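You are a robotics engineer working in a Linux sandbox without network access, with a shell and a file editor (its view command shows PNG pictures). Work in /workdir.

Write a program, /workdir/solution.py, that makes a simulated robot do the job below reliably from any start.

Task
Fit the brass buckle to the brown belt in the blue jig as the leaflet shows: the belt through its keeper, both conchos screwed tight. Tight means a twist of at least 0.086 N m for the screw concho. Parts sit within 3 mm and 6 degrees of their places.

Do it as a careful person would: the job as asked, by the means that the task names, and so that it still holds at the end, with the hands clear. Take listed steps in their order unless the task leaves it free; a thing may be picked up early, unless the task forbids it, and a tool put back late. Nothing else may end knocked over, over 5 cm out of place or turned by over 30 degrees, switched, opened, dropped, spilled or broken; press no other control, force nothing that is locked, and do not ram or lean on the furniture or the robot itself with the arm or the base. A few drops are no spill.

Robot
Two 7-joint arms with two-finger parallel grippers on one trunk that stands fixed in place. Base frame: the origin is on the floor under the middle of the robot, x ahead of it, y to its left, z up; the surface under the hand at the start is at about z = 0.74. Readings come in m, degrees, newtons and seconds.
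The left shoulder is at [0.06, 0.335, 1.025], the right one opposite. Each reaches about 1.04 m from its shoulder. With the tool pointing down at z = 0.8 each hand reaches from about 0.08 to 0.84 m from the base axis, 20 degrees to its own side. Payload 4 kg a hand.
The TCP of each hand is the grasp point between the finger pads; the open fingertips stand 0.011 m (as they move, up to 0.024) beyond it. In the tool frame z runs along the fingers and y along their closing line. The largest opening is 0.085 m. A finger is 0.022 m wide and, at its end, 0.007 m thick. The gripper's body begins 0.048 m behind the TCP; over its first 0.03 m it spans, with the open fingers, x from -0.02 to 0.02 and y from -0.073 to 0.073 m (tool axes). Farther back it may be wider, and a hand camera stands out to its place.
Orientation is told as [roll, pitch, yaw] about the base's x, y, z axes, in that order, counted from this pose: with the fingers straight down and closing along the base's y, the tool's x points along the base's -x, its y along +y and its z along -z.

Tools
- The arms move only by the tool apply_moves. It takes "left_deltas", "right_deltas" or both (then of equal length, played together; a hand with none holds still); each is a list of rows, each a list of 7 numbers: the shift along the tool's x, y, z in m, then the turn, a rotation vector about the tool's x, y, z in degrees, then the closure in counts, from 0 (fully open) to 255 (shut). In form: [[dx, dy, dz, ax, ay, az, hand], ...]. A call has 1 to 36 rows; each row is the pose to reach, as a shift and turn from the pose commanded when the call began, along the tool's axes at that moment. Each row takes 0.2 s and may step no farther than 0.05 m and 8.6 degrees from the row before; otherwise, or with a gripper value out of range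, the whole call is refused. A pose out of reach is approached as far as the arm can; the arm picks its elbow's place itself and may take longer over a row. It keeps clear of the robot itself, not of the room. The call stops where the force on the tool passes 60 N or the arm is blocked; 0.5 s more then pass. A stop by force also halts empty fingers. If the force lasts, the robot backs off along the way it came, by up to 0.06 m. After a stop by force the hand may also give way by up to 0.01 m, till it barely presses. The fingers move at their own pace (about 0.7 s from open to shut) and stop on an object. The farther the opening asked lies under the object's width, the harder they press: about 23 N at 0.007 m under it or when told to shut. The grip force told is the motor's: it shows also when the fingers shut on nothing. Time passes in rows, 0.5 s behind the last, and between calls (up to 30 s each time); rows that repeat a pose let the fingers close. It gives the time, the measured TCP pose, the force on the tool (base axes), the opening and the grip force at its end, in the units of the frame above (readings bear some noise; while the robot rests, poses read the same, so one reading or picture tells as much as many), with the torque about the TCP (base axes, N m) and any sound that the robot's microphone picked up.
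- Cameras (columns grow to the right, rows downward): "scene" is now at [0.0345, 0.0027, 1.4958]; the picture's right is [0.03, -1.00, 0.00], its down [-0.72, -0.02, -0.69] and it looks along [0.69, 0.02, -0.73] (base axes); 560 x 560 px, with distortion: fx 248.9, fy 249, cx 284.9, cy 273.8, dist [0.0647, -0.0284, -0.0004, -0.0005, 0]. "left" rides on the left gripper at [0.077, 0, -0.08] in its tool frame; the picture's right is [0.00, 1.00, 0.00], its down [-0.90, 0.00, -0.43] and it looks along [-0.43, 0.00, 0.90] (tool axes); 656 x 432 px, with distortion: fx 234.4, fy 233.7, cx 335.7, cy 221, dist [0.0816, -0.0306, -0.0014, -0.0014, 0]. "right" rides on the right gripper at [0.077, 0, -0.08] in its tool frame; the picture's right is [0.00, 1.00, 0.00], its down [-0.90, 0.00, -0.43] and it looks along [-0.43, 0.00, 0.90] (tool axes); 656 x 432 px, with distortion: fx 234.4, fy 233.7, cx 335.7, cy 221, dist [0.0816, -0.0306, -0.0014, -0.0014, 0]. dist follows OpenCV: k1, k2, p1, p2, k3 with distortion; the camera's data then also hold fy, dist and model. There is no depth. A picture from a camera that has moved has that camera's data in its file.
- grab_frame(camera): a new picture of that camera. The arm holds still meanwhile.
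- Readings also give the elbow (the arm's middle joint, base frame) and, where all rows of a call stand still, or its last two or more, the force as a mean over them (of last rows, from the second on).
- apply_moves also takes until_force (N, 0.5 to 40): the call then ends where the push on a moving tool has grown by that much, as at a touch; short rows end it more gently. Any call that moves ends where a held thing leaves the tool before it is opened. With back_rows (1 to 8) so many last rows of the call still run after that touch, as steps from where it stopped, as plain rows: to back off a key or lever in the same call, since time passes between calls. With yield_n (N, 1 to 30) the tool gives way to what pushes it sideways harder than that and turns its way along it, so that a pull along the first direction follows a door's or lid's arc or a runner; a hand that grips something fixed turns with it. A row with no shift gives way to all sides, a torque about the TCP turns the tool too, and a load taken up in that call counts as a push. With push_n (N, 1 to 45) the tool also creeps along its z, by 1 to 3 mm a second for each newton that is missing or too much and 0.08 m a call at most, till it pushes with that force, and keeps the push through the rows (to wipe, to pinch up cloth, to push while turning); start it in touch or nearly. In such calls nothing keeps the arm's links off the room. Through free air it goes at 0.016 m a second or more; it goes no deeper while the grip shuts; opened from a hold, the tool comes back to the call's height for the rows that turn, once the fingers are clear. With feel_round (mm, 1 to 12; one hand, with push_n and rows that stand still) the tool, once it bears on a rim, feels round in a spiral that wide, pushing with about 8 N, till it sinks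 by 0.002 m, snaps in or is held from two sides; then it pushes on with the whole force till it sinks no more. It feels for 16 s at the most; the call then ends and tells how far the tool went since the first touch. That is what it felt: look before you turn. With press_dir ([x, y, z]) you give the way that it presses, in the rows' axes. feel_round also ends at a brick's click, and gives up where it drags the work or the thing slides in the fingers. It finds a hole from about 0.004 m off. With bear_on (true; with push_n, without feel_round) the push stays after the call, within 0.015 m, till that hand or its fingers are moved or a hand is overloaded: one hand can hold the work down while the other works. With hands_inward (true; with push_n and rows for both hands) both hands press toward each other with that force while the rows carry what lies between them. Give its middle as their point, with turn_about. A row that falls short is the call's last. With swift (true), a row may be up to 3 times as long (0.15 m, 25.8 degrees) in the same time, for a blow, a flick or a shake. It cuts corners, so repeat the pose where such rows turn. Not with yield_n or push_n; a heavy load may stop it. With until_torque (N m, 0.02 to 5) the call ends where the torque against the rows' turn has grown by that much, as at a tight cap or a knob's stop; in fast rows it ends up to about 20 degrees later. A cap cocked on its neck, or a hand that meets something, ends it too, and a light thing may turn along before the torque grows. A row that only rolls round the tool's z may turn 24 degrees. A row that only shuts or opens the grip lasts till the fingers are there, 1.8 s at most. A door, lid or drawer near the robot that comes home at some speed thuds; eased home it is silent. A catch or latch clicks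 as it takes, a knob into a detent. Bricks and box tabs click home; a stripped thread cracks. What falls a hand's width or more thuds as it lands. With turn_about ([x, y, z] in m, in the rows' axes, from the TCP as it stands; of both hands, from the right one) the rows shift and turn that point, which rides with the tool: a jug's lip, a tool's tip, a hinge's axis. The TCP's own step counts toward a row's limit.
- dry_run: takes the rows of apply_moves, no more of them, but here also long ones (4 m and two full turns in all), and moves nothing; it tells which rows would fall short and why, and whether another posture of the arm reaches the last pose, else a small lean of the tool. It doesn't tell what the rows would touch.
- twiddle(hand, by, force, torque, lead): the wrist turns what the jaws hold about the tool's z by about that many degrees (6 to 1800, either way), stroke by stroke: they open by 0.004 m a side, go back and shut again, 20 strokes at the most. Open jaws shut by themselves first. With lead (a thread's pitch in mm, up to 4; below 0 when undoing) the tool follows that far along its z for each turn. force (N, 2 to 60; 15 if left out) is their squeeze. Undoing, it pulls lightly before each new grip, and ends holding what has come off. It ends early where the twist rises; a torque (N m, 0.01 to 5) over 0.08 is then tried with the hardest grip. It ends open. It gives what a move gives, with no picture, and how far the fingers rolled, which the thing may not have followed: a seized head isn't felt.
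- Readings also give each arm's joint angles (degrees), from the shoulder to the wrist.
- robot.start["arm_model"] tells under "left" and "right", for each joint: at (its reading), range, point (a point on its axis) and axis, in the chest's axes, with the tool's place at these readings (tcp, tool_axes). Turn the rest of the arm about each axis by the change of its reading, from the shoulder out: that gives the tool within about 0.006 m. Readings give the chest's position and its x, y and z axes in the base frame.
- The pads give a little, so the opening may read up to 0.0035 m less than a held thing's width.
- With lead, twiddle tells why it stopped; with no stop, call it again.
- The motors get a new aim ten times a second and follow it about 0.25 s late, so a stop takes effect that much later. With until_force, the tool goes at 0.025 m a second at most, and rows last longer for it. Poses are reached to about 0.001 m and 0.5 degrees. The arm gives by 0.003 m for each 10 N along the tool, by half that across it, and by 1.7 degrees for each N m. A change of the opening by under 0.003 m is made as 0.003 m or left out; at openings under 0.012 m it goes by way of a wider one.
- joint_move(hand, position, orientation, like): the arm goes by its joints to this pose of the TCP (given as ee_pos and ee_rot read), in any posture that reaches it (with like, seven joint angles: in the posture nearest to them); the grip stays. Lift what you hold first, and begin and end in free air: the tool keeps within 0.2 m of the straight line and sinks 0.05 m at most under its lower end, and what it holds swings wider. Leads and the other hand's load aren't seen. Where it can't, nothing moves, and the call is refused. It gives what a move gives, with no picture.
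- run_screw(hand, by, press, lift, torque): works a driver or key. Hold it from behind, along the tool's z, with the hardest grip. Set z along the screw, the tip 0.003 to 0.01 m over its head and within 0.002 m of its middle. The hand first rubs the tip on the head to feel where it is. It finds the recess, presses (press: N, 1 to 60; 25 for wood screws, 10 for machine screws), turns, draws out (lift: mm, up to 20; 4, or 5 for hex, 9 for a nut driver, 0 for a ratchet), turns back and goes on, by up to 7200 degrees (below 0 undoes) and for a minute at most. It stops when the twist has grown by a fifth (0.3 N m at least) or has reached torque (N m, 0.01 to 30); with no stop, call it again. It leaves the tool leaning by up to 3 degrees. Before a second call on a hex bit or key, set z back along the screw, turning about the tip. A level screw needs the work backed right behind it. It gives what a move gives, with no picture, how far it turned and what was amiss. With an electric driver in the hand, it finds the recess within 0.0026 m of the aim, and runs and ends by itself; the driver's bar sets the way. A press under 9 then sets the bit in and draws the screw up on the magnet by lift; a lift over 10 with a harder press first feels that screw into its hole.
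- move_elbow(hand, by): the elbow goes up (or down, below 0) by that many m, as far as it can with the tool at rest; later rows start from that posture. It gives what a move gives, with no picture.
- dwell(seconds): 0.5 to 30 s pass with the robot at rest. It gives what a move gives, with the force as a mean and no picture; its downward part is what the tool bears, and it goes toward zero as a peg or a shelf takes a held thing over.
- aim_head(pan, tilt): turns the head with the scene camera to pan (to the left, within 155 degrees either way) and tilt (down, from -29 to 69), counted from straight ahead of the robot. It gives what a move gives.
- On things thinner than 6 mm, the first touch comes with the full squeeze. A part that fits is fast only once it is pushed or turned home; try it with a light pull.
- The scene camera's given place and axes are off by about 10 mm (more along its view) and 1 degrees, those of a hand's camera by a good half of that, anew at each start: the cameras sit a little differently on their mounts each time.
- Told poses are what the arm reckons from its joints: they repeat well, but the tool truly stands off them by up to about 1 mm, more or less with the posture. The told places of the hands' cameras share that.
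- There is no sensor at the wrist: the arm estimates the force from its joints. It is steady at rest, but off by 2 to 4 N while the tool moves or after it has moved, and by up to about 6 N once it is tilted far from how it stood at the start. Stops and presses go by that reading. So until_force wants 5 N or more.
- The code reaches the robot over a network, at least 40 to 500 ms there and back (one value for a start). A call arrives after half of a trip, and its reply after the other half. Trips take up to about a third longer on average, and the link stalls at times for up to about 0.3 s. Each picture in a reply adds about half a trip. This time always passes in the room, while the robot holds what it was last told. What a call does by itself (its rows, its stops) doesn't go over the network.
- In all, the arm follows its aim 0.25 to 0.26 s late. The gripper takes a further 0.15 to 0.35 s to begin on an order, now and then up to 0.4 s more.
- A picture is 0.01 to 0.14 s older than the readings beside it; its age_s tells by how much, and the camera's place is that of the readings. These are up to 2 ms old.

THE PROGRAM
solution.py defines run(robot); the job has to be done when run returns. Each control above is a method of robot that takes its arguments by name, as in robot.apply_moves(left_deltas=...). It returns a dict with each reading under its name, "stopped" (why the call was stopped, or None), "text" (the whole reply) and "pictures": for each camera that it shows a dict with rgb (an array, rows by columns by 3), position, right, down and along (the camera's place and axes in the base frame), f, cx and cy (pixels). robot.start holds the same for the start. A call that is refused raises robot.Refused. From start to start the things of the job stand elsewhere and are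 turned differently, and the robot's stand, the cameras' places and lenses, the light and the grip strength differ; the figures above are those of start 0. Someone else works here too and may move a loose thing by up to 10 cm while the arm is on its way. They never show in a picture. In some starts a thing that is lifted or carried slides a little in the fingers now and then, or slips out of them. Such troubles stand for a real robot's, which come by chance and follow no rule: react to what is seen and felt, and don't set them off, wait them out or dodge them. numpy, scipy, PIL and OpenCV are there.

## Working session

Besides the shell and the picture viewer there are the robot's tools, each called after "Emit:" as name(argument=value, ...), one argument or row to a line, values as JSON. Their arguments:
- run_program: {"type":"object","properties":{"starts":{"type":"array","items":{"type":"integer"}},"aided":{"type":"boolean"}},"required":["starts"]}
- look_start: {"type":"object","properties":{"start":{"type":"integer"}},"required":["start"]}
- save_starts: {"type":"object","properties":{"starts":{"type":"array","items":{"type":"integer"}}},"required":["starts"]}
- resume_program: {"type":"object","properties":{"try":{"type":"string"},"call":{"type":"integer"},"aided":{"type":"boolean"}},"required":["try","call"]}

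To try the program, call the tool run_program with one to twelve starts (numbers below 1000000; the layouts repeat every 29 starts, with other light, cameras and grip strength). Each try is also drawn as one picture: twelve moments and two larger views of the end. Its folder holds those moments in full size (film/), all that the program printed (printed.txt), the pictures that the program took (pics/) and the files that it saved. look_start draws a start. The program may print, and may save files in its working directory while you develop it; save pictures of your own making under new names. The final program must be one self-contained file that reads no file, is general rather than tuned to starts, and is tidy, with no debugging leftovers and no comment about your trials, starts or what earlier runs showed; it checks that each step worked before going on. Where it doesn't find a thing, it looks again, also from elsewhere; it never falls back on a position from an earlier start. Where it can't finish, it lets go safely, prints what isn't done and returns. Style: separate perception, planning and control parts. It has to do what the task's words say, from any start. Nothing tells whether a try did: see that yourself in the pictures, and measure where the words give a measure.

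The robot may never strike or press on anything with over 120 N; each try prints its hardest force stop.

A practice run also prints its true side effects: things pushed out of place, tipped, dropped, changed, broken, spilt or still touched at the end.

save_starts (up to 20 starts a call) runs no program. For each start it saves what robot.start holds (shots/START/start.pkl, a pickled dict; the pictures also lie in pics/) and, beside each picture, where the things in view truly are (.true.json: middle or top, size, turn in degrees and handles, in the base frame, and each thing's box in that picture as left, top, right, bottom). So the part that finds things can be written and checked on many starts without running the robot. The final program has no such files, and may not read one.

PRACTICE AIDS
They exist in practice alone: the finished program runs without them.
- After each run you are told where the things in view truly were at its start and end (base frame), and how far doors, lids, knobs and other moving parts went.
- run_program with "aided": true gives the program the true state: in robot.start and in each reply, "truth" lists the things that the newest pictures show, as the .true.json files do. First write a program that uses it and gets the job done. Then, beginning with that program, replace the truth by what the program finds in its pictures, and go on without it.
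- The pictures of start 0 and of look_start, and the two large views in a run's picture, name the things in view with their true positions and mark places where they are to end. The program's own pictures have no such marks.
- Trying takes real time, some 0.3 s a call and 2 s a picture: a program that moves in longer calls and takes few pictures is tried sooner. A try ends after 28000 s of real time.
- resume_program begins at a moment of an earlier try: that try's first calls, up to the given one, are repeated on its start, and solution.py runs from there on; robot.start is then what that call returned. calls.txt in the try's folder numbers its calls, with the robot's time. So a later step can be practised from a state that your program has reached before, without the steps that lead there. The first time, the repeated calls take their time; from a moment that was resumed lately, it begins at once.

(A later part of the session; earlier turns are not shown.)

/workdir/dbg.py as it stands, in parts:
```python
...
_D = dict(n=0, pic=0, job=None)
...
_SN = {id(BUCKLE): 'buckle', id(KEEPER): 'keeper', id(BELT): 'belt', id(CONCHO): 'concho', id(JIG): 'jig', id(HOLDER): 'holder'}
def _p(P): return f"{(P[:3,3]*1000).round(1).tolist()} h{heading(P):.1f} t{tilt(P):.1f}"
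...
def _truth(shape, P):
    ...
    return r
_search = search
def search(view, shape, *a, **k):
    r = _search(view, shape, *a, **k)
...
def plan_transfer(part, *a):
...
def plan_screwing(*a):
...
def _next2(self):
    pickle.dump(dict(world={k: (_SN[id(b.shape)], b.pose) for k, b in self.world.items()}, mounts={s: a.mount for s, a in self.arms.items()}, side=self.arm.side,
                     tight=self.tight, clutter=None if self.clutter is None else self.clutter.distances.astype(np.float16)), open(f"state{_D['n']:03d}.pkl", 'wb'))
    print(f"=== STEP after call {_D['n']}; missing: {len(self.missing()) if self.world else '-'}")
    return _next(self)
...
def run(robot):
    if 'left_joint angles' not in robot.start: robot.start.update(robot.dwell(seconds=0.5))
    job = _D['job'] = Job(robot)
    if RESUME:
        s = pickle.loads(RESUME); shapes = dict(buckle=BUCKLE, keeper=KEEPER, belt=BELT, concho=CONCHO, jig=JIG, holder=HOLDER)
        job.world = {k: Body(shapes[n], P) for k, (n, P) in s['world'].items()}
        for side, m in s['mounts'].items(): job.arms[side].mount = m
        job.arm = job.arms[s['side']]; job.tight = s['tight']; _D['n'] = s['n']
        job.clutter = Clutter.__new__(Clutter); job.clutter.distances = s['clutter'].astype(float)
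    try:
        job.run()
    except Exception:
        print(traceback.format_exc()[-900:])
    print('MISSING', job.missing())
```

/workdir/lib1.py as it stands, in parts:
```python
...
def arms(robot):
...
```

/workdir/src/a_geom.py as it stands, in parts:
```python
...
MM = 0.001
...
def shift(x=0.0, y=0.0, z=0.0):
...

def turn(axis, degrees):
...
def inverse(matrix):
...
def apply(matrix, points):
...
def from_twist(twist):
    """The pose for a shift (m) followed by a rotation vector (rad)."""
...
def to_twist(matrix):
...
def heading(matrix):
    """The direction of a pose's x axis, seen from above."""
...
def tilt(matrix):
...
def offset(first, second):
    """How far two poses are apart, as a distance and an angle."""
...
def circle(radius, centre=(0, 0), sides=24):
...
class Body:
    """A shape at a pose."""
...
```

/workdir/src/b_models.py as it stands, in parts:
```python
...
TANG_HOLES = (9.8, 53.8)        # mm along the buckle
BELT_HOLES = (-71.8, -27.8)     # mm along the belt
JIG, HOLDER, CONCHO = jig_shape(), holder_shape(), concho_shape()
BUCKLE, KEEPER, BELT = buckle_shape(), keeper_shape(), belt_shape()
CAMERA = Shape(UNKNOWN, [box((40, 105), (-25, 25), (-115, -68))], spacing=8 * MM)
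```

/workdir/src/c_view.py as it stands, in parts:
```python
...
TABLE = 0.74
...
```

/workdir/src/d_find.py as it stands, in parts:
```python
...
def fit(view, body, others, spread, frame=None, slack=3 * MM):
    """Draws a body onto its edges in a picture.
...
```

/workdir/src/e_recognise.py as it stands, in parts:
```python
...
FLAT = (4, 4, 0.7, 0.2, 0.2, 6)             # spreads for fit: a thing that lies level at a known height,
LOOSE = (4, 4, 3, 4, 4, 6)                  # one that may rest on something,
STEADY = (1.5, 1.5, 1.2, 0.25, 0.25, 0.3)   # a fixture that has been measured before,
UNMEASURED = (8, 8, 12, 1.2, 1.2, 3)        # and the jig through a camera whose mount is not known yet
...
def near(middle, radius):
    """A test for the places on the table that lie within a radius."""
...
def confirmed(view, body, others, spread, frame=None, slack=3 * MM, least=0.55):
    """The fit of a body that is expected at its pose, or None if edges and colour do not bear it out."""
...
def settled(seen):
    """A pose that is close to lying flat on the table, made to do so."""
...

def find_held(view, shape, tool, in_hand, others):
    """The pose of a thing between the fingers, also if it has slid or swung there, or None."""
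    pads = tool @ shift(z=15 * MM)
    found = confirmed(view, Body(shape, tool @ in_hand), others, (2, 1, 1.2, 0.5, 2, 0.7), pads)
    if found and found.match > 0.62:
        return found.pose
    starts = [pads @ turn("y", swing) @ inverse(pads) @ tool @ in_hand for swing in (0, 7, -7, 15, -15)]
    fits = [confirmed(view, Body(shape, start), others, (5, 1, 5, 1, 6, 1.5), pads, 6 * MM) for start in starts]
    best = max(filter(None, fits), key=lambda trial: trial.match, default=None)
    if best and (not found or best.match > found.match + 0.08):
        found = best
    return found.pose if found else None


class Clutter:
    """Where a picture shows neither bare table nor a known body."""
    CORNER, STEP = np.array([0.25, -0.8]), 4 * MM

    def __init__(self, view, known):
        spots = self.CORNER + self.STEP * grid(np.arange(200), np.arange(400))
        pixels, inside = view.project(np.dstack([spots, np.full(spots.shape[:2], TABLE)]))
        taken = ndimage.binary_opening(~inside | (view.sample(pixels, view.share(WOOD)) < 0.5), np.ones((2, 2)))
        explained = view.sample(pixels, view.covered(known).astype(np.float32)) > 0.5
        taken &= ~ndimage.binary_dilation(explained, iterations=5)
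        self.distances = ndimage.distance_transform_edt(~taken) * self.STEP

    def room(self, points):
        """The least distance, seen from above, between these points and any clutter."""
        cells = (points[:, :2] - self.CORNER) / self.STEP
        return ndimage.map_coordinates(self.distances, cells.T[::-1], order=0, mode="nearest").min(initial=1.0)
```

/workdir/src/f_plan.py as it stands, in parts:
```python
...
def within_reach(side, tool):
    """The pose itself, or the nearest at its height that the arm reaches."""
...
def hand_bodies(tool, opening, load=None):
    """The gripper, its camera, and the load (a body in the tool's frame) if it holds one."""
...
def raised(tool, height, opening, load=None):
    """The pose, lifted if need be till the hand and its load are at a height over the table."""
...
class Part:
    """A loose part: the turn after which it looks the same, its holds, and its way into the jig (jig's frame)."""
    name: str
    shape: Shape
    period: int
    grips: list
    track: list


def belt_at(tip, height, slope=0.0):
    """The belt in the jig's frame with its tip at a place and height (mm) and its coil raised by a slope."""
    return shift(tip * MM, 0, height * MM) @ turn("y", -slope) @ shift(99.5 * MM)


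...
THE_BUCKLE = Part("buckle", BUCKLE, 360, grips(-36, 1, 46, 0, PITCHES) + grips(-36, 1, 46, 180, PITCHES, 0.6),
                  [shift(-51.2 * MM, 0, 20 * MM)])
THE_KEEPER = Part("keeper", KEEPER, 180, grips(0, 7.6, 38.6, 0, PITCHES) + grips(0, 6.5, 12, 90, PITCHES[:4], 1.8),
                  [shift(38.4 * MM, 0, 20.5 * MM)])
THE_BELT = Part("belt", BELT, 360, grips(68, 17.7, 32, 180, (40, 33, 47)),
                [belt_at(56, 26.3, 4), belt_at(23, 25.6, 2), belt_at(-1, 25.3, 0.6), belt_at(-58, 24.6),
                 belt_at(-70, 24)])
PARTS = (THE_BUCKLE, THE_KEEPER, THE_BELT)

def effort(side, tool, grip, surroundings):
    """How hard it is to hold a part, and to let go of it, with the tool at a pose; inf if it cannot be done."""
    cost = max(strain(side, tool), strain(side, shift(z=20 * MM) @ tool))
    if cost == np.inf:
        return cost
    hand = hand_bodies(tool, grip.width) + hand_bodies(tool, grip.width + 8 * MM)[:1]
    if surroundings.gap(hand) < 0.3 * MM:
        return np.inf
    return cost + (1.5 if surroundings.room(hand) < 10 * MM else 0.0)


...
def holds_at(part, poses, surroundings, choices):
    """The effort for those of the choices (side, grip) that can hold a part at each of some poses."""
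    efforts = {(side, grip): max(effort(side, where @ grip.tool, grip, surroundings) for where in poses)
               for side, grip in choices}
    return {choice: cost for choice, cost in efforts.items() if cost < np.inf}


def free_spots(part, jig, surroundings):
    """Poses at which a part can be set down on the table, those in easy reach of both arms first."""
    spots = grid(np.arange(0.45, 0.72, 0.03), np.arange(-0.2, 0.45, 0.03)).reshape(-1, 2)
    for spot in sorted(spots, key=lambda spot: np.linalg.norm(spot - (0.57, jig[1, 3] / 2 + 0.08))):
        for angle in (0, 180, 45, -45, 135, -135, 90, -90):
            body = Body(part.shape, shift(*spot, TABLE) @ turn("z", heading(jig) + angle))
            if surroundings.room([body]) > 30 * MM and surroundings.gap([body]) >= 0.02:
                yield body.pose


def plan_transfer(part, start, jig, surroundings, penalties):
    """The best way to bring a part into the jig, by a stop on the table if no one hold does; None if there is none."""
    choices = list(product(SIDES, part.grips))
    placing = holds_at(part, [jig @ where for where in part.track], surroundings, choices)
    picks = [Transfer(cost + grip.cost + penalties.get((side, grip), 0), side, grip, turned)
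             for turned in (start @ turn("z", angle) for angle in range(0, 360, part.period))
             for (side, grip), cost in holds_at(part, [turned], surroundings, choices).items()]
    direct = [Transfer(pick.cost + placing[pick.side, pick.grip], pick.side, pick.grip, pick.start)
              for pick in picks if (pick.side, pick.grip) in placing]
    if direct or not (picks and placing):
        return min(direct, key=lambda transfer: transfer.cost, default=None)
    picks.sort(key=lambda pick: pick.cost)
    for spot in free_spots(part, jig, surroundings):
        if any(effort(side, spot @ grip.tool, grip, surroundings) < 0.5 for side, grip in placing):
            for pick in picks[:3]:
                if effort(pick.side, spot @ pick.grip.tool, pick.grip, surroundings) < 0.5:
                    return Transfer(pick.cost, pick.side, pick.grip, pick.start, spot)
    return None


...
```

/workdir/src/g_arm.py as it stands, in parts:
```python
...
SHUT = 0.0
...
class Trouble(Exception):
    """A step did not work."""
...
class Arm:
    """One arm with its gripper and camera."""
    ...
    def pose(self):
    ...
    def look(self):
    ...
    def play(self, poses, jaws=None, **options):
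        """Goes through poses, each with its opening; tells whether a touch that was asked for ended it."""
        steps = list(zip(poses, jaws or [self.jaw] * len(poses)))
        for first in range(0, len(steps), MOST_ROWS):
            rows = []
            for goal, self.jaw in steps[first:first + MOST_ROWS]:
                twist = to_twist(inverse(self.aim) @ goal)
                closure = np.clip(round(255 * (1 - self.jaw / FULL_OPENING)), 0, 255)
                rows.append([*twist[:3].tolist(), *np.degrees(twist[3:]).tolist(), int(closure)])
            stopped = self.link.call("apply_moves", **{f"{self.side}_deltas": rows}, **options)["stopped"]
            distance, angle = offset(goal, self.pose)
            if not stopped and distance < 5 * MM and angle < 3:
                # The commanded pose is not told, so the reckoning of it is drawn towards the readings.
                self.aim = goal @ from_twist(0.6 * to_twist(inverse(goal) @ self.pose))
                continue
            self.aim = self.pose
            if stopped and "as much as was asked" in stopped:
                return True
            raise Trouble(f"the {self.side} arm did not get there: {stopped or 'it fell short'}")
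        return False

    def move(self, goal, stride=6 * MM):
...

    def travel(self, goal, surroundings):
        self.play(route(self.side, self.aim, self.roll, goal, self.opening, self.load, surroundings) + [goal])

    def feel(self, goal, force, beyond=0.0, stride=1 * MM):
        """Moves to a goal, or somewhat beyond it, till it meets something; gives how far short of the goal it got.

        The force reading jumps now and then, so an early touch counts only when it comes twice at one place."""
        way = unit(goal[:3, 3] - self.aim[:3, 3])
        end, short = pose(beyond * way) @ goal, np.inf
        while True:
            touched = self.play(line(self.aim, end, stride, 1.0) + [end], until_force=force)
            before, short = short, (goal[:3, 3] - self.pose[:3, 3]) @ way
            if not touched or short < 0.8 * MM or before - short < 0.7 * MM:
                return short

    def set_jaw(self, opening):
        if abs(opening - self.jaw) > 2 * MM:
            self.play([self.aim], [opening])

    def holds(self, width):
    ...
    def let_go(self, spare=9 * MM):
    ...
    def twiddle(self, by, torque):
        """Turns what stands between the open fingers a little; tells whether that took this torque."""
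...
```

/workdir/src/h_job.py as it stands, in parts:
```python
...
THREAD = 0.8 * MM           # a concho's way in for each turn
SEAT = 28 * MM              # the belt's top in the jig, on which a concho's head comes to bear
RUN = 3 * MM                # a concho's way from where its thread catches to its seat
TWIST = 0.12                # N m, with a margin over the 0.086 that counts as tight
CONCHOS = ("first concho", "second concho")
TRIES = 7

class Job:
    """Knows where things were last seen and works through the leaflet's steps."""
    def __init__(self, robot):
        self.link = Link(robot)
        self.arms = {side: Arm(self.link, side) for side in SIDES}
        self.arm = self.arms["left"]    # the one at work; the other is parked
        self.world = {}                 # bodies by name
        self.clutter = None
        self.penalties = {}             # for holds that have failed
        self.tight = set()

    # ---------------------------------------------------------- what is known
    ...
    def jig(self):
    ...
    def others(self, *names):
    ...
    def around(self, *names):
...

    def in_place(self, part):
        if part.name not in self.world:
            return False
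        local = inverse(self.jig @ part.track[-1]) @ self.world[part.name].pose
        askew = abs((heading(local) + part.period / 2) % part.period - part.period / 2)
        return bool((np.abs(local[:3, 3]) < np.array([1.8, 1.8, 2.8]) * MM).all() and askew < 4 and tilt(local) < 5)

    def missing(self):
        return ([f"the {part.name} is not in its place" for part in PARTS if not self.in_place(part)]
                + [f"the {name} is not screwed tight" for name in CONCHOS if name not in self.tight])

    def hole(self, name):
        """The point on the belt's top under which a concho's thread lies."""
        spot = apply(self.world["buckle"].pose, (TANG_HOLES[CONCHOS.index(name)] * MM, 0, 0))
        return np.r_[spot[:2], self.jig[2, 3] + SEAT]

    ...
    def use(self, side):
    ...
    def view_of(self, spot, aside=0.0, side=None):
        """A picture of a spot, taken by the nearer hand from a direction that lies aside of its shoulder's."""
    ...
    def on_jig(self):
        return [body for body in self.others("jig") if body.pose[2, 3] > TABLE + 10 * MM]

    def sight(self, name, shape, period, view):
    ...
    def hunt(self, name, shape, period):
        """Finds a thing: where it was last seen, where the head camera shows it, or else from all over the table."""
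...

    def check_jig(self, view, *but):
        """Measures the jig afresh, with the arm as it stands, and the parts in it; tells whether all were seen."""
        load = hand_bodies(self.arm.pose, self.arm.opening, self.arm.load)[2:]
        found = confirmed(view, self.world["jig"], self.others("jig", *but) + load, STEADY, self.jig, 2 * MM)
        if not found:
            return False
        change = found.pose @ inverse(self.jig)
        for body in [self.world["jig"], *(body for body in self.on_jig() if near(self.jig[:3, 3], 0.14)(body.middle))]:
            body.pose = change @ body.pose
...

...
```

```bash
cd /workdir && cp src/h_job.py old/h_job_v1.py && python3 - <<'E'
p='src/e_recognise.py'; s=open(p).read()
a=s.index("def find_held"); b=s.index("class Clutter")
s=s[:a]+'''def find_held(view, shape, tool, in_hand, others):
    """The pose of a thing between the fingers, also if it has slid or swung there, or None."""
    pads, expected = tool @ shift(z=15 * MM), tool @ in_hand
    found = fit(view, Body(shape, expected), others, PINCHED, pads)
    if found.match < 0.7:
        starts = [pads @ turn("y", swing) @ inverse(pads) @ expected for swing in (0, 7, -7, 15, -15)]
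        fits = [fit(view, Body(shape, start), others, SLID, pads, 6 * MM) for start in starts]
        near_pads = [trial for trial in fits if offset(pads, trial.pose @ inverse(expected) @ pads)[0] < 12 * MM]
        best = max(near_pads, key=lambda trial: trial.match, default=found)
        found = best if best.match > found.match + 0.15 else found
    return found.pose if found.match > 0.4 else None


'''+s[b:]
s=s.replace('''STEADY = (1.5, 1.5, 1.2, 0.25, 0.25, 0.3)   # a fixture''','''NESTED = (2, 2, 0.4, 0.2, 0.2, 2)           # one that lies in its nest,
PINCHED = (1.2, 0.3, 0.7, 0.3, 1, 0.5)      # one between the pads (tool axes),
SLID = (4, 0.3, 3, 0.3, 5, 0.7)             # the same once it has slid there,
STEADY = (1.5, 1.5, 1.2, 0.25, 0.25, 0.3)   # a fixture''')
open(p,'w').write(s)

p='src/f_plan.py'; s=open(p).read()
s=s.replace('''    """A loose part: the turn after which it looks the same, its holds, and its way into the jig (jig's frame)."""
    name: str
    shape: Shape
    period: int
    grips: list
    track: list
''','''    """A loose part: the turn after which it looks the same, its holds, its way into the jig (jig's frame),
    and how far (mm) it may be seen off its place there."""
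    name: str
    shape: Shape
    period: int
    grips: list
    track: list
    play: tuple

    def is_home(self, local):
        corners = self.shape.prisms[0].corners
        homes = (self.track[-1] @ turn("z", angle) for angle in range(0, 360, self.period))
        return any((np.abs(apply(local, corners) - apply(home, corners)) < np.array(self.play) * MM).all()
                   for home in homes)
''')
s=s.replace("[shift(-51.2 * MM, 0, 20 * MM)])","[shift(-51.4 * MM, 0, 20 * MM)], (1.5, 1.7, 2.5))")
s=s.replace("[shift(38.4 * MM, 0, 20.5 * MM)])","[shift(38.4 * MM, 0, 21 * MM)], (1.9, 2.5, 2.5))")
s=s.replace("                 belt_at(-70, 24)])","                 belt_at(-70, 24)], (2, 3, 2.8))")
s=s.replace('''def effort(side, tool, grip, surroundings):
    """How hard it is to hold a part, and''','''def effort(side, tool, width, surroundings):
    """How hard it is to hold a part of some width, and''')
s=s.replace("hand_bodies(tool, grip.width) + hand_bodies(tool, grip.width + 8 * MM)[:1]","hand_bodies(tool, width) + hand_bodies(tool, width + 8 * MM)[:1]")
s=s.replace("where @ grip.tool, grip, surr","where @ grip.tool, grip.width, surr").replace("spot @ grip.tool, grip, surr","spot @ grip.tool, grip.width, surr")
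s=s.replace("spot @ pick.grip.tool, pick.grip, surr","spot @ pick.grip.tool, pick.grip.width, surr").replace("@ grip.tool, grip, surr","@ grip.tool, grip.width, surr")
s=s.replace("def free_spots(part, jig","def free_spots(shape, jig").replace("Body(part.shape, shift(*spot","Body(shape, shift(*spot").replace("free_spots(part, jig","free_spots(part.shape, jig")
open(p,'w').write(s)

p='src/g_arm.py'; s=open(p).read()
s=s.replace('''                self.aim = goal @ from_twist(0.6 * to_twist(inverse(goal) @ self.pose))
''','''                self.aim = goal if options else goal @ from_twist(0.6 * to_twist(inverse(goal) @ self.pose))
''')
s=s.replace('''            if not touched or short < 0.8 * MM or before - short < 0.7 * MM:
                return short
''','''            if not touched or short < 0.8 * MM or before - short < 0.7 * MM:
                break
        lag = (self.aim[:3, 3] - self.pose[:3, 3]) @ way
        if lag > 1.5 * MM:
            self.move(pose(-lag * way) @ self.aim)
        return short
''')
open(p,'w').write(s)

p='src/h_job.py'; s=open(p).read()
a=s.index("    def in_place(self, part)"); b=s.index("    def missing(self)")
s=s[:a]+'''    def in_place(self, part):
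        return part.name in self.world and part.is_home(inverse(self.jig) @ self.world[part.name].pose)

    def threaded(self, belt):
        """Whether the belt, at this pose, has its tip in the keeper or beyond."""
        local = inverse(self.jig) @ belt
        x, y, z = apply(local, BELT_TIP) / MM
        return -75 < x < 48 and abs(y) < 6 and 20 < z < 32 and abs(heading(local)) < 12

'''+s[b:]
a=s.index("    def check_jig(self"); 
s=s[:a]+'''    def check_jig(self, view):
        """Measures the jig afresh, with the arm as it stands, and moves what lies in it along."""
        load = hand_bodies(self.arm.pose, self.arm.opening, self.arm.load)[2:]
        found = confirmed(view, self.world["jig"], self.others("jig") + load, STEADY, self.jig, 2 * MM, least=0.45)
        if not found:
            raise Trouble("the jig is not where it should be in the picture")
        change = found.pose @ inverse(self.jig)
        for body in [self.world["jig"], *self.on_jig()]:
            body.pose = change @ body.pose

    def check_part(self, part, view):
        """Measures a part that should lie in the jig and tells whether it does; if not, it has to be found anew."""
        body, home = self.world[part.name], self.jig @ part.track[-1]
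        level = shift(*body.pose[:2, 3], home[2, 3]) @ turn("z", heading(body.pose))
        found = confirmed(view, Body(part.shape, level), self.others(part.name), NESTED)
        body.pose = found.pose if found else shift(z=5 * MM) @ level
        return self.in_place(part)

    def check_load(self):
        """A picture in which the held thing was measured in the hand."""
        arm, view = self.arm, self.arm.look()
        found = find_held(view, arm.load.shape, arm.pose, arm.load.pose, self.others())
        if found is None or arm.opening < 5 * MM:
            raise Trouble(f"the {self.held} is not between the fingers as it should be")
        arm.load.pose = inverse(arm.pose) @ found
        return view

    # ---------------------------------------------------------- handling

    def take(self, name, grip):
        """Lowers the open fingers round a thing and shuts them."""
        arm, body = self.arm, self.world[name]
        grasp = body.pose @ grip.tool
        if arm.feel(grasp, 8, stride=3 * MM) > 1.5 * MM:
            raise Trouble(f"the fingers met something on the way to the {name}")
        arm.set_jaw(SHUT)
        if not arm.holds(grip.width):
            raise Trouble(f"the fingers did not shut on the {name}")
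        # The pads centre and align the thing, but along their faces it stays where it was.
        missed = from_twist(to_twist(inverse(arm.pose) @ grasp) * (1, 0, 1, 0, 1, 0))
        arm.load = Body(body.shape, missed @ inverse(grip.tool))
        self.held, self.origin = name, self.world.pop(name).pose

    def plan(self, part):
        transfer = plan_transfer(part, self.world[part.name].pose, self.jig, self.around(part.name), self.penalties)
        if transfer is None:
            raise Trouble(f"the {part.name} cannot be reached where it lies")
        return transfer

    def pick(self, part):
        """Takes a part that was just found, after a look from nearby; gives the transfer that the hold is for."""
        name = part.name
        for _ in range(3):
            transfer = self.plan(part)
            arm, grip, body = self.use(transfer.side), transfer.grip, Body(part.shape, transfer.start)
            arm.set_jaw(grip.opening)
            low = raised(body.pose @ grip.tool, body.corners[:, 2].max() - TABLE + 20 * MM, grip.opening)
            arm.travel(within_reach(arm.side, low), self.around())
            found = confirmed(arm.look(), body, self.others(name), FLAT if tilt(body.pose) < 0.7 else LOOSE)
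            if found:
                break
            self.hunt(name, part.shape, part.period)
        else:
            raise Trouble(f"the {name} is not found where it was seen")
        self.world[name] = Body(part.shape, settled(found.pose))
        self.penalties[arm.side, grip] = self.penalties.get((arm.side, grip), 0) + 0.3
        grasp = self.world[name].pose @ grip.tool
        arm.move(within_reach(arm.side, shift(z=arm.aim[2, 3] - grasp[2, 3]) @ grasp))
        self.take(name, grip)
        return transfer

    def carry(self, goal):
        """Lifts the held thing, makes sure of its place in the hand, and brings it to a pose."""
        self.arm.move(shift(z=18 * MM) @ self.arm.aim, 4 * MM)
        self.check_load()
        self.arm.travel(within_reach(self.arm.side, goal @ inverse(self.arm.load.pose)), self.around())

    def line_up(self, goal):
        """Brings the held thing to a pose in the jig's frame, measuring both in one picture till they agree."""
        arm = self.arm
        for _ in range(4):
            self.check_jig(self.check_load())
            now, wanted = arm.pose @ arm.load.pose, self.jig @ goal
            corners = arm.load.shape.corners
            miss = np.linalg.norm(apply(now, corners) - apply(wanted, corners), axis=1).max()
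            tool = wanted @ inverse(now) @ arm.aim
            if offset(tool, within_reach(arm.side, tool))[0] > 3 * MM:
                raise Trouble(f"the {self.held} has turned too far in the fingers")
            if miss > 0.5 * MM:
                arm.move(tool)
            if miss < 2 * MM:
                return
        raise Trouble(f"the {self.held} could not be lined up")

    def touch_down(self, height):
        """Lowers the held thing till it rests; gives how far its origin then lies over the height expected."""
        way = (self.arm.pose @ self.arm.load.pose)[2, 3] - height
        return self.arm.feel(shift(z=-way) @ self.arm.aim, 6, beyond=4.5 * MM)

    def sink(self, height, slips):
        """Lowers the held thing to a height; where it lands on a rim, it is tried again at slips (mm) beside."""
        above = self.arm.aim
        for slip in [None, *slips]:
            if slip is not None:
                self.arm.move(pose(self.jig[:3, :2] @ slip * MM) @ above)
            if -3 * MM < self.touch_down(self.jig[2, 3] + height) < 1.6 * MM:
                return
        raise Trouble(f"the {self.held} did not go down into its place")

    def release(self):
        arm, name = self.arm, self.held
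        self.world[name], self.held = Body(arm.load.shape, arm.pose @ arm.load.pose), None
        arm.let_go()

    def set_down(self, goal):
        self.carry(shift(z=15 * MM) @ goal)
        self.check_load()
        self.arm.move(within_reach(self.arm.side, shift(z=8 * MM) @ goal @ inverse(self.arm.load.pose)))
        self.touch_down(goal[2, 3])
        self.release()

    def fetch(self, part):
        """Gets a part into a hold in which it can be put into the jig; False if it turns out to lie there already."""
        for _ in range(3):
            self.hunt(part.name, part.shape, part.period)
            if self.in_place(part):
                return False
            transfer = self.pick(part)
            if transfer.goal is None:
                return True
            self.set_down(transfer.goal)
        raise Trouble(f"no hold was found in which the {part.name} reaches the jig")

    def inspect(self, part):
        """Lets go of a part in the jig, draws the hand back, and makes sure that the parts lie right."""
        self.release()
        self.arm.rise(35 * MM)
        view = self.arm.look()
        self.check_jig(view)
        if not self.check_part(part, view):
            raise Trouble(f"the {part.name} does not lie right in the jig")

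    # ---------------------------------------------------------- the leaflet's steps

    def lay_buckle(self):
        nest = THE_BUCKLE.track[-1]
        if self.fetch(THE_BUCKLE):
            self.carry(self.jig @ shift(z=22 * MM) @ nest)
            self.line_up(shift(z=9 * MM) @ nest)
            self.sink(nest[2, 3], [(-1.2, 0), (1.2, 0), (0, 1.2), (0, -1.2)])
            self.line_up(shift(z=0.5 * MM) @ nest)
            self.inspect(THE_BUCKLE)

    def lay_keeper(self):
        """Lays the keeper into its slot, which is so shallow that its rim is felt first."""
        slot = THE_KEEPER.track[-1]
        if self.fetch(THE_KEEPER):
            arm = self.arm
            self.carry(self.jig @ shift(9 * MM, 0, 22 * MM) @ slot)
            self.line_up(shift(9 * MM, 0, 9 * MM) @ slot)
            over = self.touch_down(self.jig[2, 3] + BED)
            if abs(over) > 3.5 * MM:
                raise Trouble("the keeper did not meet the jig where it should")
            arm.load.pose = inverse(arm.pose) @ shift(z=-over) @ arm.pose @ arm.load.pose
            felt = arm.load.pose
            arm.rise(4 * MM)
            self.line_up(shift(z=6.5 * MM) @ slot)
            arm.load.pose = felt
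            self.sink(slot[2, 3], [(x, 0) for x in (-0.9, 0.9, -1.8, 1.8)] + [(0, 1.5), (0, -1.5)])
            self.inspect(THE_KEEPER)

    def slide_belt(self, way):
        arm = self.arm
        if arm.feel(self.jig @ way @ inverse(arm.load.pose), 8, stride=3 * MM) > 2 * MM:
            raise Trouble("the belt caught on its way")

    def thread_belt(self):
        """Slides the belt through the keeper till its tip meets the buckle's heel."""
        entry, *ways, home = THE_BELT.track
        self.find_conchos()
        if not self.fetch(THE_BELT):
            return
        arm = self.arm
        if not self.threaded(self.origin):
            self.carry(self.jig @ shift(z=16 * MM) @ entry)
            self.line_up(entry)
        for way in ways:
            if way[0, 3] < (inverse(self.jig) @ arm.pose @ arm.load.pose)[0, 3]:
                self.slide_belt(way)
                self.line_up(way)
        arm.feel(self.jig @ home @ inverse(arm.load.pose), 6, beyond=4.5 * MM)
        self.inspect(THE_BELT)

    def find_conchos(self):
        if any(name in self.world for name in CONCHOS):
            return
        self.hunt("holder", HOLDER, 180)
        holder, view = self.world["holder"].pose, self.arm.look()
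        seats = sorted((holder @ shift(side * 26 * MM, 0, 16 * MM) for side in (1, -1)),
                       key=lambda seat: offset(seat, self.jig)[0])
        for name, seat in zip(CONCHOS, seats):
            found = confirmed(view, Body(CONCHO, seat), self.others(), (1.5, 1.5, 0.3, 0.1, 0.1, 0.1), least=0.4)
            if found:
                self.world[name] = Body(CONCHO, found.pose)

    def screw_in(self, name):
        """Takes a concho from the holder, sets it into its hole and turns it tight."""
        self.find_conchos()
        if name not in self.world:
            raise Trouble(f"the {name} was not found")
        concho = self.world[name]
        plan = plan_screwing(concho.pose[:3, 3], self.hole(name), self.around(name))
        if plan is None:
            raise Trouble(f"the {name} cannot be reached")
        arm, grip = self.use(plan.side), plan.grip
        concho.pose = pose(concho.pose[:3, 3]) @ turn("z", plan.pick)
        arm.set_jaw(grip.opening)
        arm.travel(shift(z=22 * MM) @ concho.pose @ grip.tool, self.around())
        view = arm.look()
        holder = confirmed(view, self.world["holder"], self.others("holder"), (2, 2, 1.5, 0.2, 0.2, 1))
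        if holder:
            concho.pose = pose(holder.pose[:3, 3] - self.world["holder"].pose[:3, 3]) @ concho.pose
            self.world["holder"].pose = holder.pose
        found = confirmed(view, concho, self.others(name), (2, 2, 0.2, 0.1, 0.1, 0.1), least=0.4)
        if not found:
            raise Trouble(f"the {name} is no longer where it was seen")
        concho.pose = found.pose
        arm.move(shift(z=15 * MM) @ concho.pose @ grip.tool)
        self.take(name, grip)

        seat = inverse(self.jig) @ pose(self.hole(name)) @ turn("z", plan.first)
        self.carry(self.jig @ shift(z=22 * MM) @ seat)
        self.line_up(shift(z=10 * MM) @ seat)
        self.sink(SEAT + RUN, [*circle(1.3, sides=6), *circle(2.6, sides=8)])
        self.release()
        self.turn_tight(name, plan)

    def turn_tight(self, name, plan):
        """Swings the leaning hand round the concho's axis, stroke by stroke, till the wrist feels it tight."""
        arm, axis = self.arm, self.hole(name)[:2]
        spare, stroke = arm.jaw, plan.first - plan.last

        def hand(facing, turned):
            height = self.hole(name)[2] + max(RUN - THREAD * turned / 360, 0.0)
            return shift(*axis, height) @ turn("z", facing) @ plan.grip.tool

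        turned, due = 0.0, 360 * RUN / THREAD + 30
        for _ in range(3):
            while turned < due:
                shares = np.linspace(0, 1, int(np.ceil(stroke / 7.5)) + 1)
                forth = [hand(plan.first - share * stroke, turned + share * stroke) for share in shares]
                turned += stroke
                back = [hand(plan.first - share * stroke, turned) for share in shares[::-1]]
                arm.play(forth + back, [SHUT] * len(forth) + [spare] * len(back))
            arm.move(hand(plan.first - stroke / 2 + 10, turned))
            tight = arm.twiddle(20, TWIST)
            arm.move(hand(plan.first, turned))
            if tight:
                break
            due += 400
        else:
            raise Trouble(f"the {name} does not get tight")
        self.world[name].pose = pose(self.hole(name))
        arm.rise(25 * MM)
        self.tight.add(name)

    # ---------------------------------------------------------- after a step that did not work

    def put_aside(self):
        """Puts the held thing down: a concho where it came from, any other on a free spot of the table."""
        arm = self.arm
        if self.held in CONCHOS:
            return self.set_down(self.origin)
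        if self.held == THE_BELT.name and self.threaded(arm.pose @ arm.load.pose):
            for way in THE_BELT.track[::-1]:
                if way[0, 3] > (inverse(self.jig) @ arm.pose @ arm.load.pose)[0, 3]:
                    self.slide_belt(way)
        for spot in free_spots(arm.load.shape, self.jig, self.around()):
            if effort(arm.side, spot @ inverse(arm.load.pose), arm.opening, self.around()) < 0.5:
                return self.set_down(spot)
        raise Trouble(f"there is no room to put the {self.held} down")

    def free_hand(self):
        """Leaves the hand empty and clear of things."""
        arm = self.arm
        for way_out in (self.put_aside, partial(self.touch_down, TABLE)):
            if self.held and arm.opening > 5 * MM:
                try:
                    way_out()
                except Trouble as trouble:
                    print(trouble)
        if self.held:
            self.release()
        elif arm.jaw == SHUT:
            arm.let_go()
        arm.rise(30 * MM)

    def review(self):
        """Frees the hand and looks whether what was done still holds."""
        self.free_hand()
        if self.clutter is not None:
            view = self.view_of(apply(self.jig, (-0.03, 0, 0.02)))
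            self.check_jig(view)
            for part in filter(self.in_place, PARTS):
                self.check_part(part, view)
        self.in_doubt = False

    # ---------------------------------------------------------- the whole

    def next_step(self):
        steps = [(self.in_doubt, self.review),
                 (self.clutter is None, self.survey),
                 (not self.in_place(THE_BUCKLE), self.lay_buckle),
                 (not self.in_place(THE_KEEPER), self.lay_keeper),
                 (not self.in_place(THE_BELT), self.thread_belt),
                 *((name not in self.tight, partial(self.screw_in, name)) for name in CONCHOS)]
        return next((step for due, step in steps if due), None)

    def run(self):
        troubles = 0
        while troubles < MOST_TROUBLES and (step := self.next_step()):
            try:
                step()
            except Trouble as trouble:
                print(trouble)
                troubles, self.in_doubt = troubles + 1, True
        for step in (self.free_hand, *(partial(arm.park, self.around()) for arm in self.arms.values())):
            try:
                step()
            except Trouble as trouble:
                print(trouble)
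        print("Not done: " + "; ".join(self.missing()) if self.missing() else "The job is done.")


def run(robot):
    Job(robot).run()
'''
s=s.replace("TRIES = 7","MOST_TROUBLES = 14")
s=s.replace("SEAT = 28 * MM ","BED = 24 * MM               # the height in the jig at which the belt slides\nSEAT = 28 * MM ")
s=s.replace("        self.tight = set()\n","        self.held = None                # the name of what the hand holds,\n        self.origin = None              # and the pose from which it was taken\n        self.tight = set()\n        self.in_doubt = False\n")
s=s.replace('''        return [body for body in self.others("jig") if body.pose[2, 3] > TABLE + 10 * MM]''','''        return [body for body in self.others("jig")
                if body.pose[2, 3] > TABLE + 10 * MM and near(self.jig[:3, 3], 0.17)(body.middle)]''')
s=s.replace('''        spot = apply(self.world["buckle"].pose, (TANG_HOLES[CONCHOS.index(name)] * MM, 0, 0))
        return np.r_[spot[:2], self.jig[2, 3] + SEAT]''','''        index = CONCHOS.index(name)
        spots = [apply(self.world[part].pose, (holes[index] * MM, 0, 0))
                 for part, holes in (("buckle", TANG_HOLES), ("belt", BELT_HOLES))]
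        return np.r_[np.average(spots, axis=0, weights=(2, 1))[:2], self.jig[2, 3] + SEAT]''')
open(p,'w').write(s)

p='src/g_arm.py'; s=open(p).read()
s=s.replace('''    def travel(self''','''    def rise(self, height):
        self.move(within_reach(self.side, shift(z=height) @ self.aim))

    def travel(self''')
open(p,'w').write(s)
p='src/b_models.py'; s=open(p).read()
s=s.replace("BELT_HOLES = (-71.8, -27.8)     # mm along the belt\n","BELT_HOLES = (-71.8, -27.8)     # mm along the belt\nBELT_TIP = (-99.5 * MM, 0, 0)\n")
open(p,'w').write(s)
p='src/f_plan.py'; s=open(p).read()
s=s.replace("@ shift(99.5 * MM)","@ inverse(pose(BELT_TIP))")
open(p,'w').write(s)

s=open('dbg.py').read()
s=s.replace("_search = search\n",'''_held = find_held
def find_held(view, shape, tool, in_hand, others):
    r = _held(view, shape, tool, in_hand, others); P = tool @ in_hand if r is None else r
    pads = tool @ shift(z=15 * MM); f = fit(view, Body(shape, tool @ in_hand), others, PINCHED, pads)
    print(f"     {'FAIL' if r is None else 'held'} {_SN[id(shape)]} m{f.match:.2f}{'' if r is None or np.allclose(r, f.pose) else ' SLID'} {_p(P)} d{(to_twist(inverse(pads) @ P @ inverse(tool @ in_hand) @ pads) * [1e3, 1e3, 1e3, 57.3, 57.3, 57.3])[[0, 2, 4]].round(1).tolist()}{_truth(shape, P)}")
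    return r
_feel = Arm.feel
def _feel2(self, *a, **k):
    r = _feel(self, *a, **k); print(f"     short {r*1000:.1f}"); return r
Arm.feel = _feel2
_tinit = Trouble.__init__
def _tinit2(self, m): _tinit(self, m); print(f"!!! TROUBLE at {_D['n']}: {m}")
Trouble.__init__ = _tinit2
_search = search
''')
s=s.replace("tight=self.tight, clutter","tight=self.tight, doubt=self.in_doubt, held=self.held, origin=self.origin, load=self.arm.load and (_SN[id(self.arm.load.shape)], self.arm.load.pose), jaw=self.arm.jaw, clutter")
s=s.replace("        job.clutter = Clutter.__new__","        job.in_doubt, job.held, job.origin = s.get('doubt', False), s.get('held'), s.get('origin'); job.arm.jaw = s.get('jaw', job.arm.jaw)\n        if s.get('load'): job.arm.load = Body(shapes[s['load'][0]], s['load'][1])\n        job.clutter = Clutter.__new__")
s=s.replace("    print('MISSING', job.missing())\n","")
open('dbg.py','w').write(s)
E
sed -i 's/lay_in\\\.|/lay_buckle\\.|lay_keeper\\.|/' lg.sh; cat lg.sh; python3 mk.py dev runs/017_start0 45
```

```text
#!/bin/bash
# lg.sh run from to : compact log
awk -v a=${2:-0} -v b=${3:-9999} '/^#[0-9]+/{n=substr($1,2)+0} n>=a&&n<=b' runs/$1*/printed.txt | sed -E 's/lay_buckle\.|lay_keeper\.|thread_belt\.|screw_in\.|fetch\.|survey\.//g; s/ j\[[^]]*\]//; s/, /,/g' | grep -v -E "LOOK|set_jaw" | cut -c1-${W:-170}
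```

Emit:
resume_program(
  try="runs/017_start0",
  call=45,
  aided=true,
)

```text
start 0: the program ran to its end; ended at 668 s after 234 calls; force stops 0; side effects: none; picture: runs/018_start0/film.png
truly, at the start (base frame, m): brass buckle middle [0.561, 0.2, 0.744], turned -167.0 degrees; belt keeper middle [0.662, 0.275, 0.747], turned 11.0 degrees; drilled belt strap middle [0.511, -0.033, 0.773], turned -110.0 degrees; screw concho middle [0.705, -0.214, 0.758], turned -90.0 degrees; screw concho middle [0.705, -0.266, 0.758], turned -90.0 degrees; brass buckle prong middle [0.604, 0.21, 0.751], turned to -0.0 degrees (shut 0.0, open 75.0)
truly, at the end (base frame, m): brass buckle middle [0.705, 0.052, 0.765], turned -89.0 degrees; belt keeper middle [0.705, -0.038, 0.769], turned -89.0 degrees; drilled belt strap middle [0.706, -0.03, 0.797], turned -89.0 degrees; screw concho middle [0.705, 0.042, 0.77], turned 90.0 degrees; screw concho middle [0.706, -0.266, 0.758], turned -91.0 degrees; thumb nut middle [0.605, 0.55, 0.747], turned -90.0 degrees; thumb nut middle [0.605, 0.475, 0.747], turned -90.0 degrees; stop pin middle [0.68, 0.545, 0.761], turned -90.0 degrees; drive punch middle [0.77, 0.567, 0.782], turned -90.0 degrees; drive punch middle [0.77, 0.531, 0.782], turned -90.0 degrees; drive punch middle [0.77, 0.495, 0.782], turned -90.0 degrees; drive punch middle [0.77, 0.459, 0.782], turned -90.0 degrees; drive punch middle [0.77, 0.423, 0.782], turned -90.0 degrees
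truly, parts that move: brass buckle prong turns from 0 (shut) to 75 (open) degrees: -0 at the start, -0 to -0 on the way, -0 at the end
0.49 [706.4, 0.9, 739.9] h-89.9 t0.0 moved 0.0/0.0
!!! TROUBLE at 265: the jig is not where it should be in the picture
the jig is not where it should be in the picture
=== STEP after call 265; missing: 4
#266 643s l review.free_hand.rise.move [626.0, 68.0, 901.9] [0.0, 20.2, 155.3] j[-11, 38, 8] F[-0.2, 1.1, 0.9] o60.8/0
#267 644s l review.view_of.travel [626.6, 68.5, 871.0] [0.3, 19.8, 155.4] j[-11, 34, 9] F[1.1, -0.4, -0.1] o60.8/0
#268 LOOK left review.view_of
     FAIL jig m0.00 c0.49 [706.4, 0.9, 739.9] h-89.9 t0.0 moved 0.0/0.0
!!! TROUBLE at 268: the jig is not where it should be in the picture
the jig is not where it should be in the picture
=== STEP after call 268; missing: 4
#269 648s l review.free_hand.rise.move [626.0, 68.6, 901.2] [0.3, 19.9, 155.4] j[-12, 38, 10] F[-0.2, 0.0, -0.8] o60.8/0
#270 650s l review.view_of.travel [625.9, 68.3, 871.3] [-0.2, 19.7, 155.2] j[-13, 34, 10] F[0.2, -0.2, -0.2] o60.8/0
#271 LOOK left review.view_of
     FAIL jig m0.13 c0.49 [706.7, 0.9, 739.9] h-89.9 t0.0 moved 0.3/0.0
!!! TROUBLE at 271: the jig is not where it should be in the picture
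the jig is not where it should be in the picture
=== STEP after call 271; missing: 4
#272 653s l review.free_hand.rise.move [625.5, 68.7, 901.1] [-0.2, 19.7, 155.2] j[-12, 38, 9] F[0.8, 0.7, -1.1] o60.8/0
#273 655s l review.view_of.travel [626.8, 68.6, 871.0] [0.3, 20.0, 155.4] j[-13, 34, 10] F[-0.1, 0.9, 0.7] o60.8/0
#274 LOOK left review.view_of
     FAIL jig m0.20 c0.49 [706.5, 0.9, 739.9] h-89.9 t0.0 moved 0.1/0.0
!!! TROUBLE at 274: the jig is not where it should be in the picture
the jig is not where it should be in the picture
=== STEP after call 274; missing: 4
#275 658s l review.free_hand.rise.move [626.0, 68.2, 902.0] [0.3, 20.1, 155.3] j[-12, 38, 9] F[0.2, 0.4, -0.4] o60.8/0
#276 660s l review.view_of.travel [626.3, 68.5, 870.7] [-0.4, 20.2, 155.1] j[-12, 33, 9] F[0.3, 0.7, -0.3] o60.8/0
#277 LOOK left review.view_of
     FAIL jig m0.20 c0.48 [706.4, 0.9, 739.9] h-89.9 t0.0 moved 0.0/0.0
!!! TROUBLE at 277: the jig is not where it should be in the picture
the jig is not where it should be in the picture
#278 663s l free_hand.rise.move [626.4, 68.5, 901.7] [-0.4, 20.3, 155.1] j[-11, 38, 8] F[-0.8, -0.7, 2.0] o60.8/0
#279 668s l park.travel [400.9, 560.4, 1000.2] [-0.1, -0.3, -145.3] j[-12, 70, 12] F[0.5, 0.2, -0.6] o60.8/0
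Not done: the buckle is not in its place; the keeper is not in its place; the belt is not in its place; the second concho is not screwed tight
```

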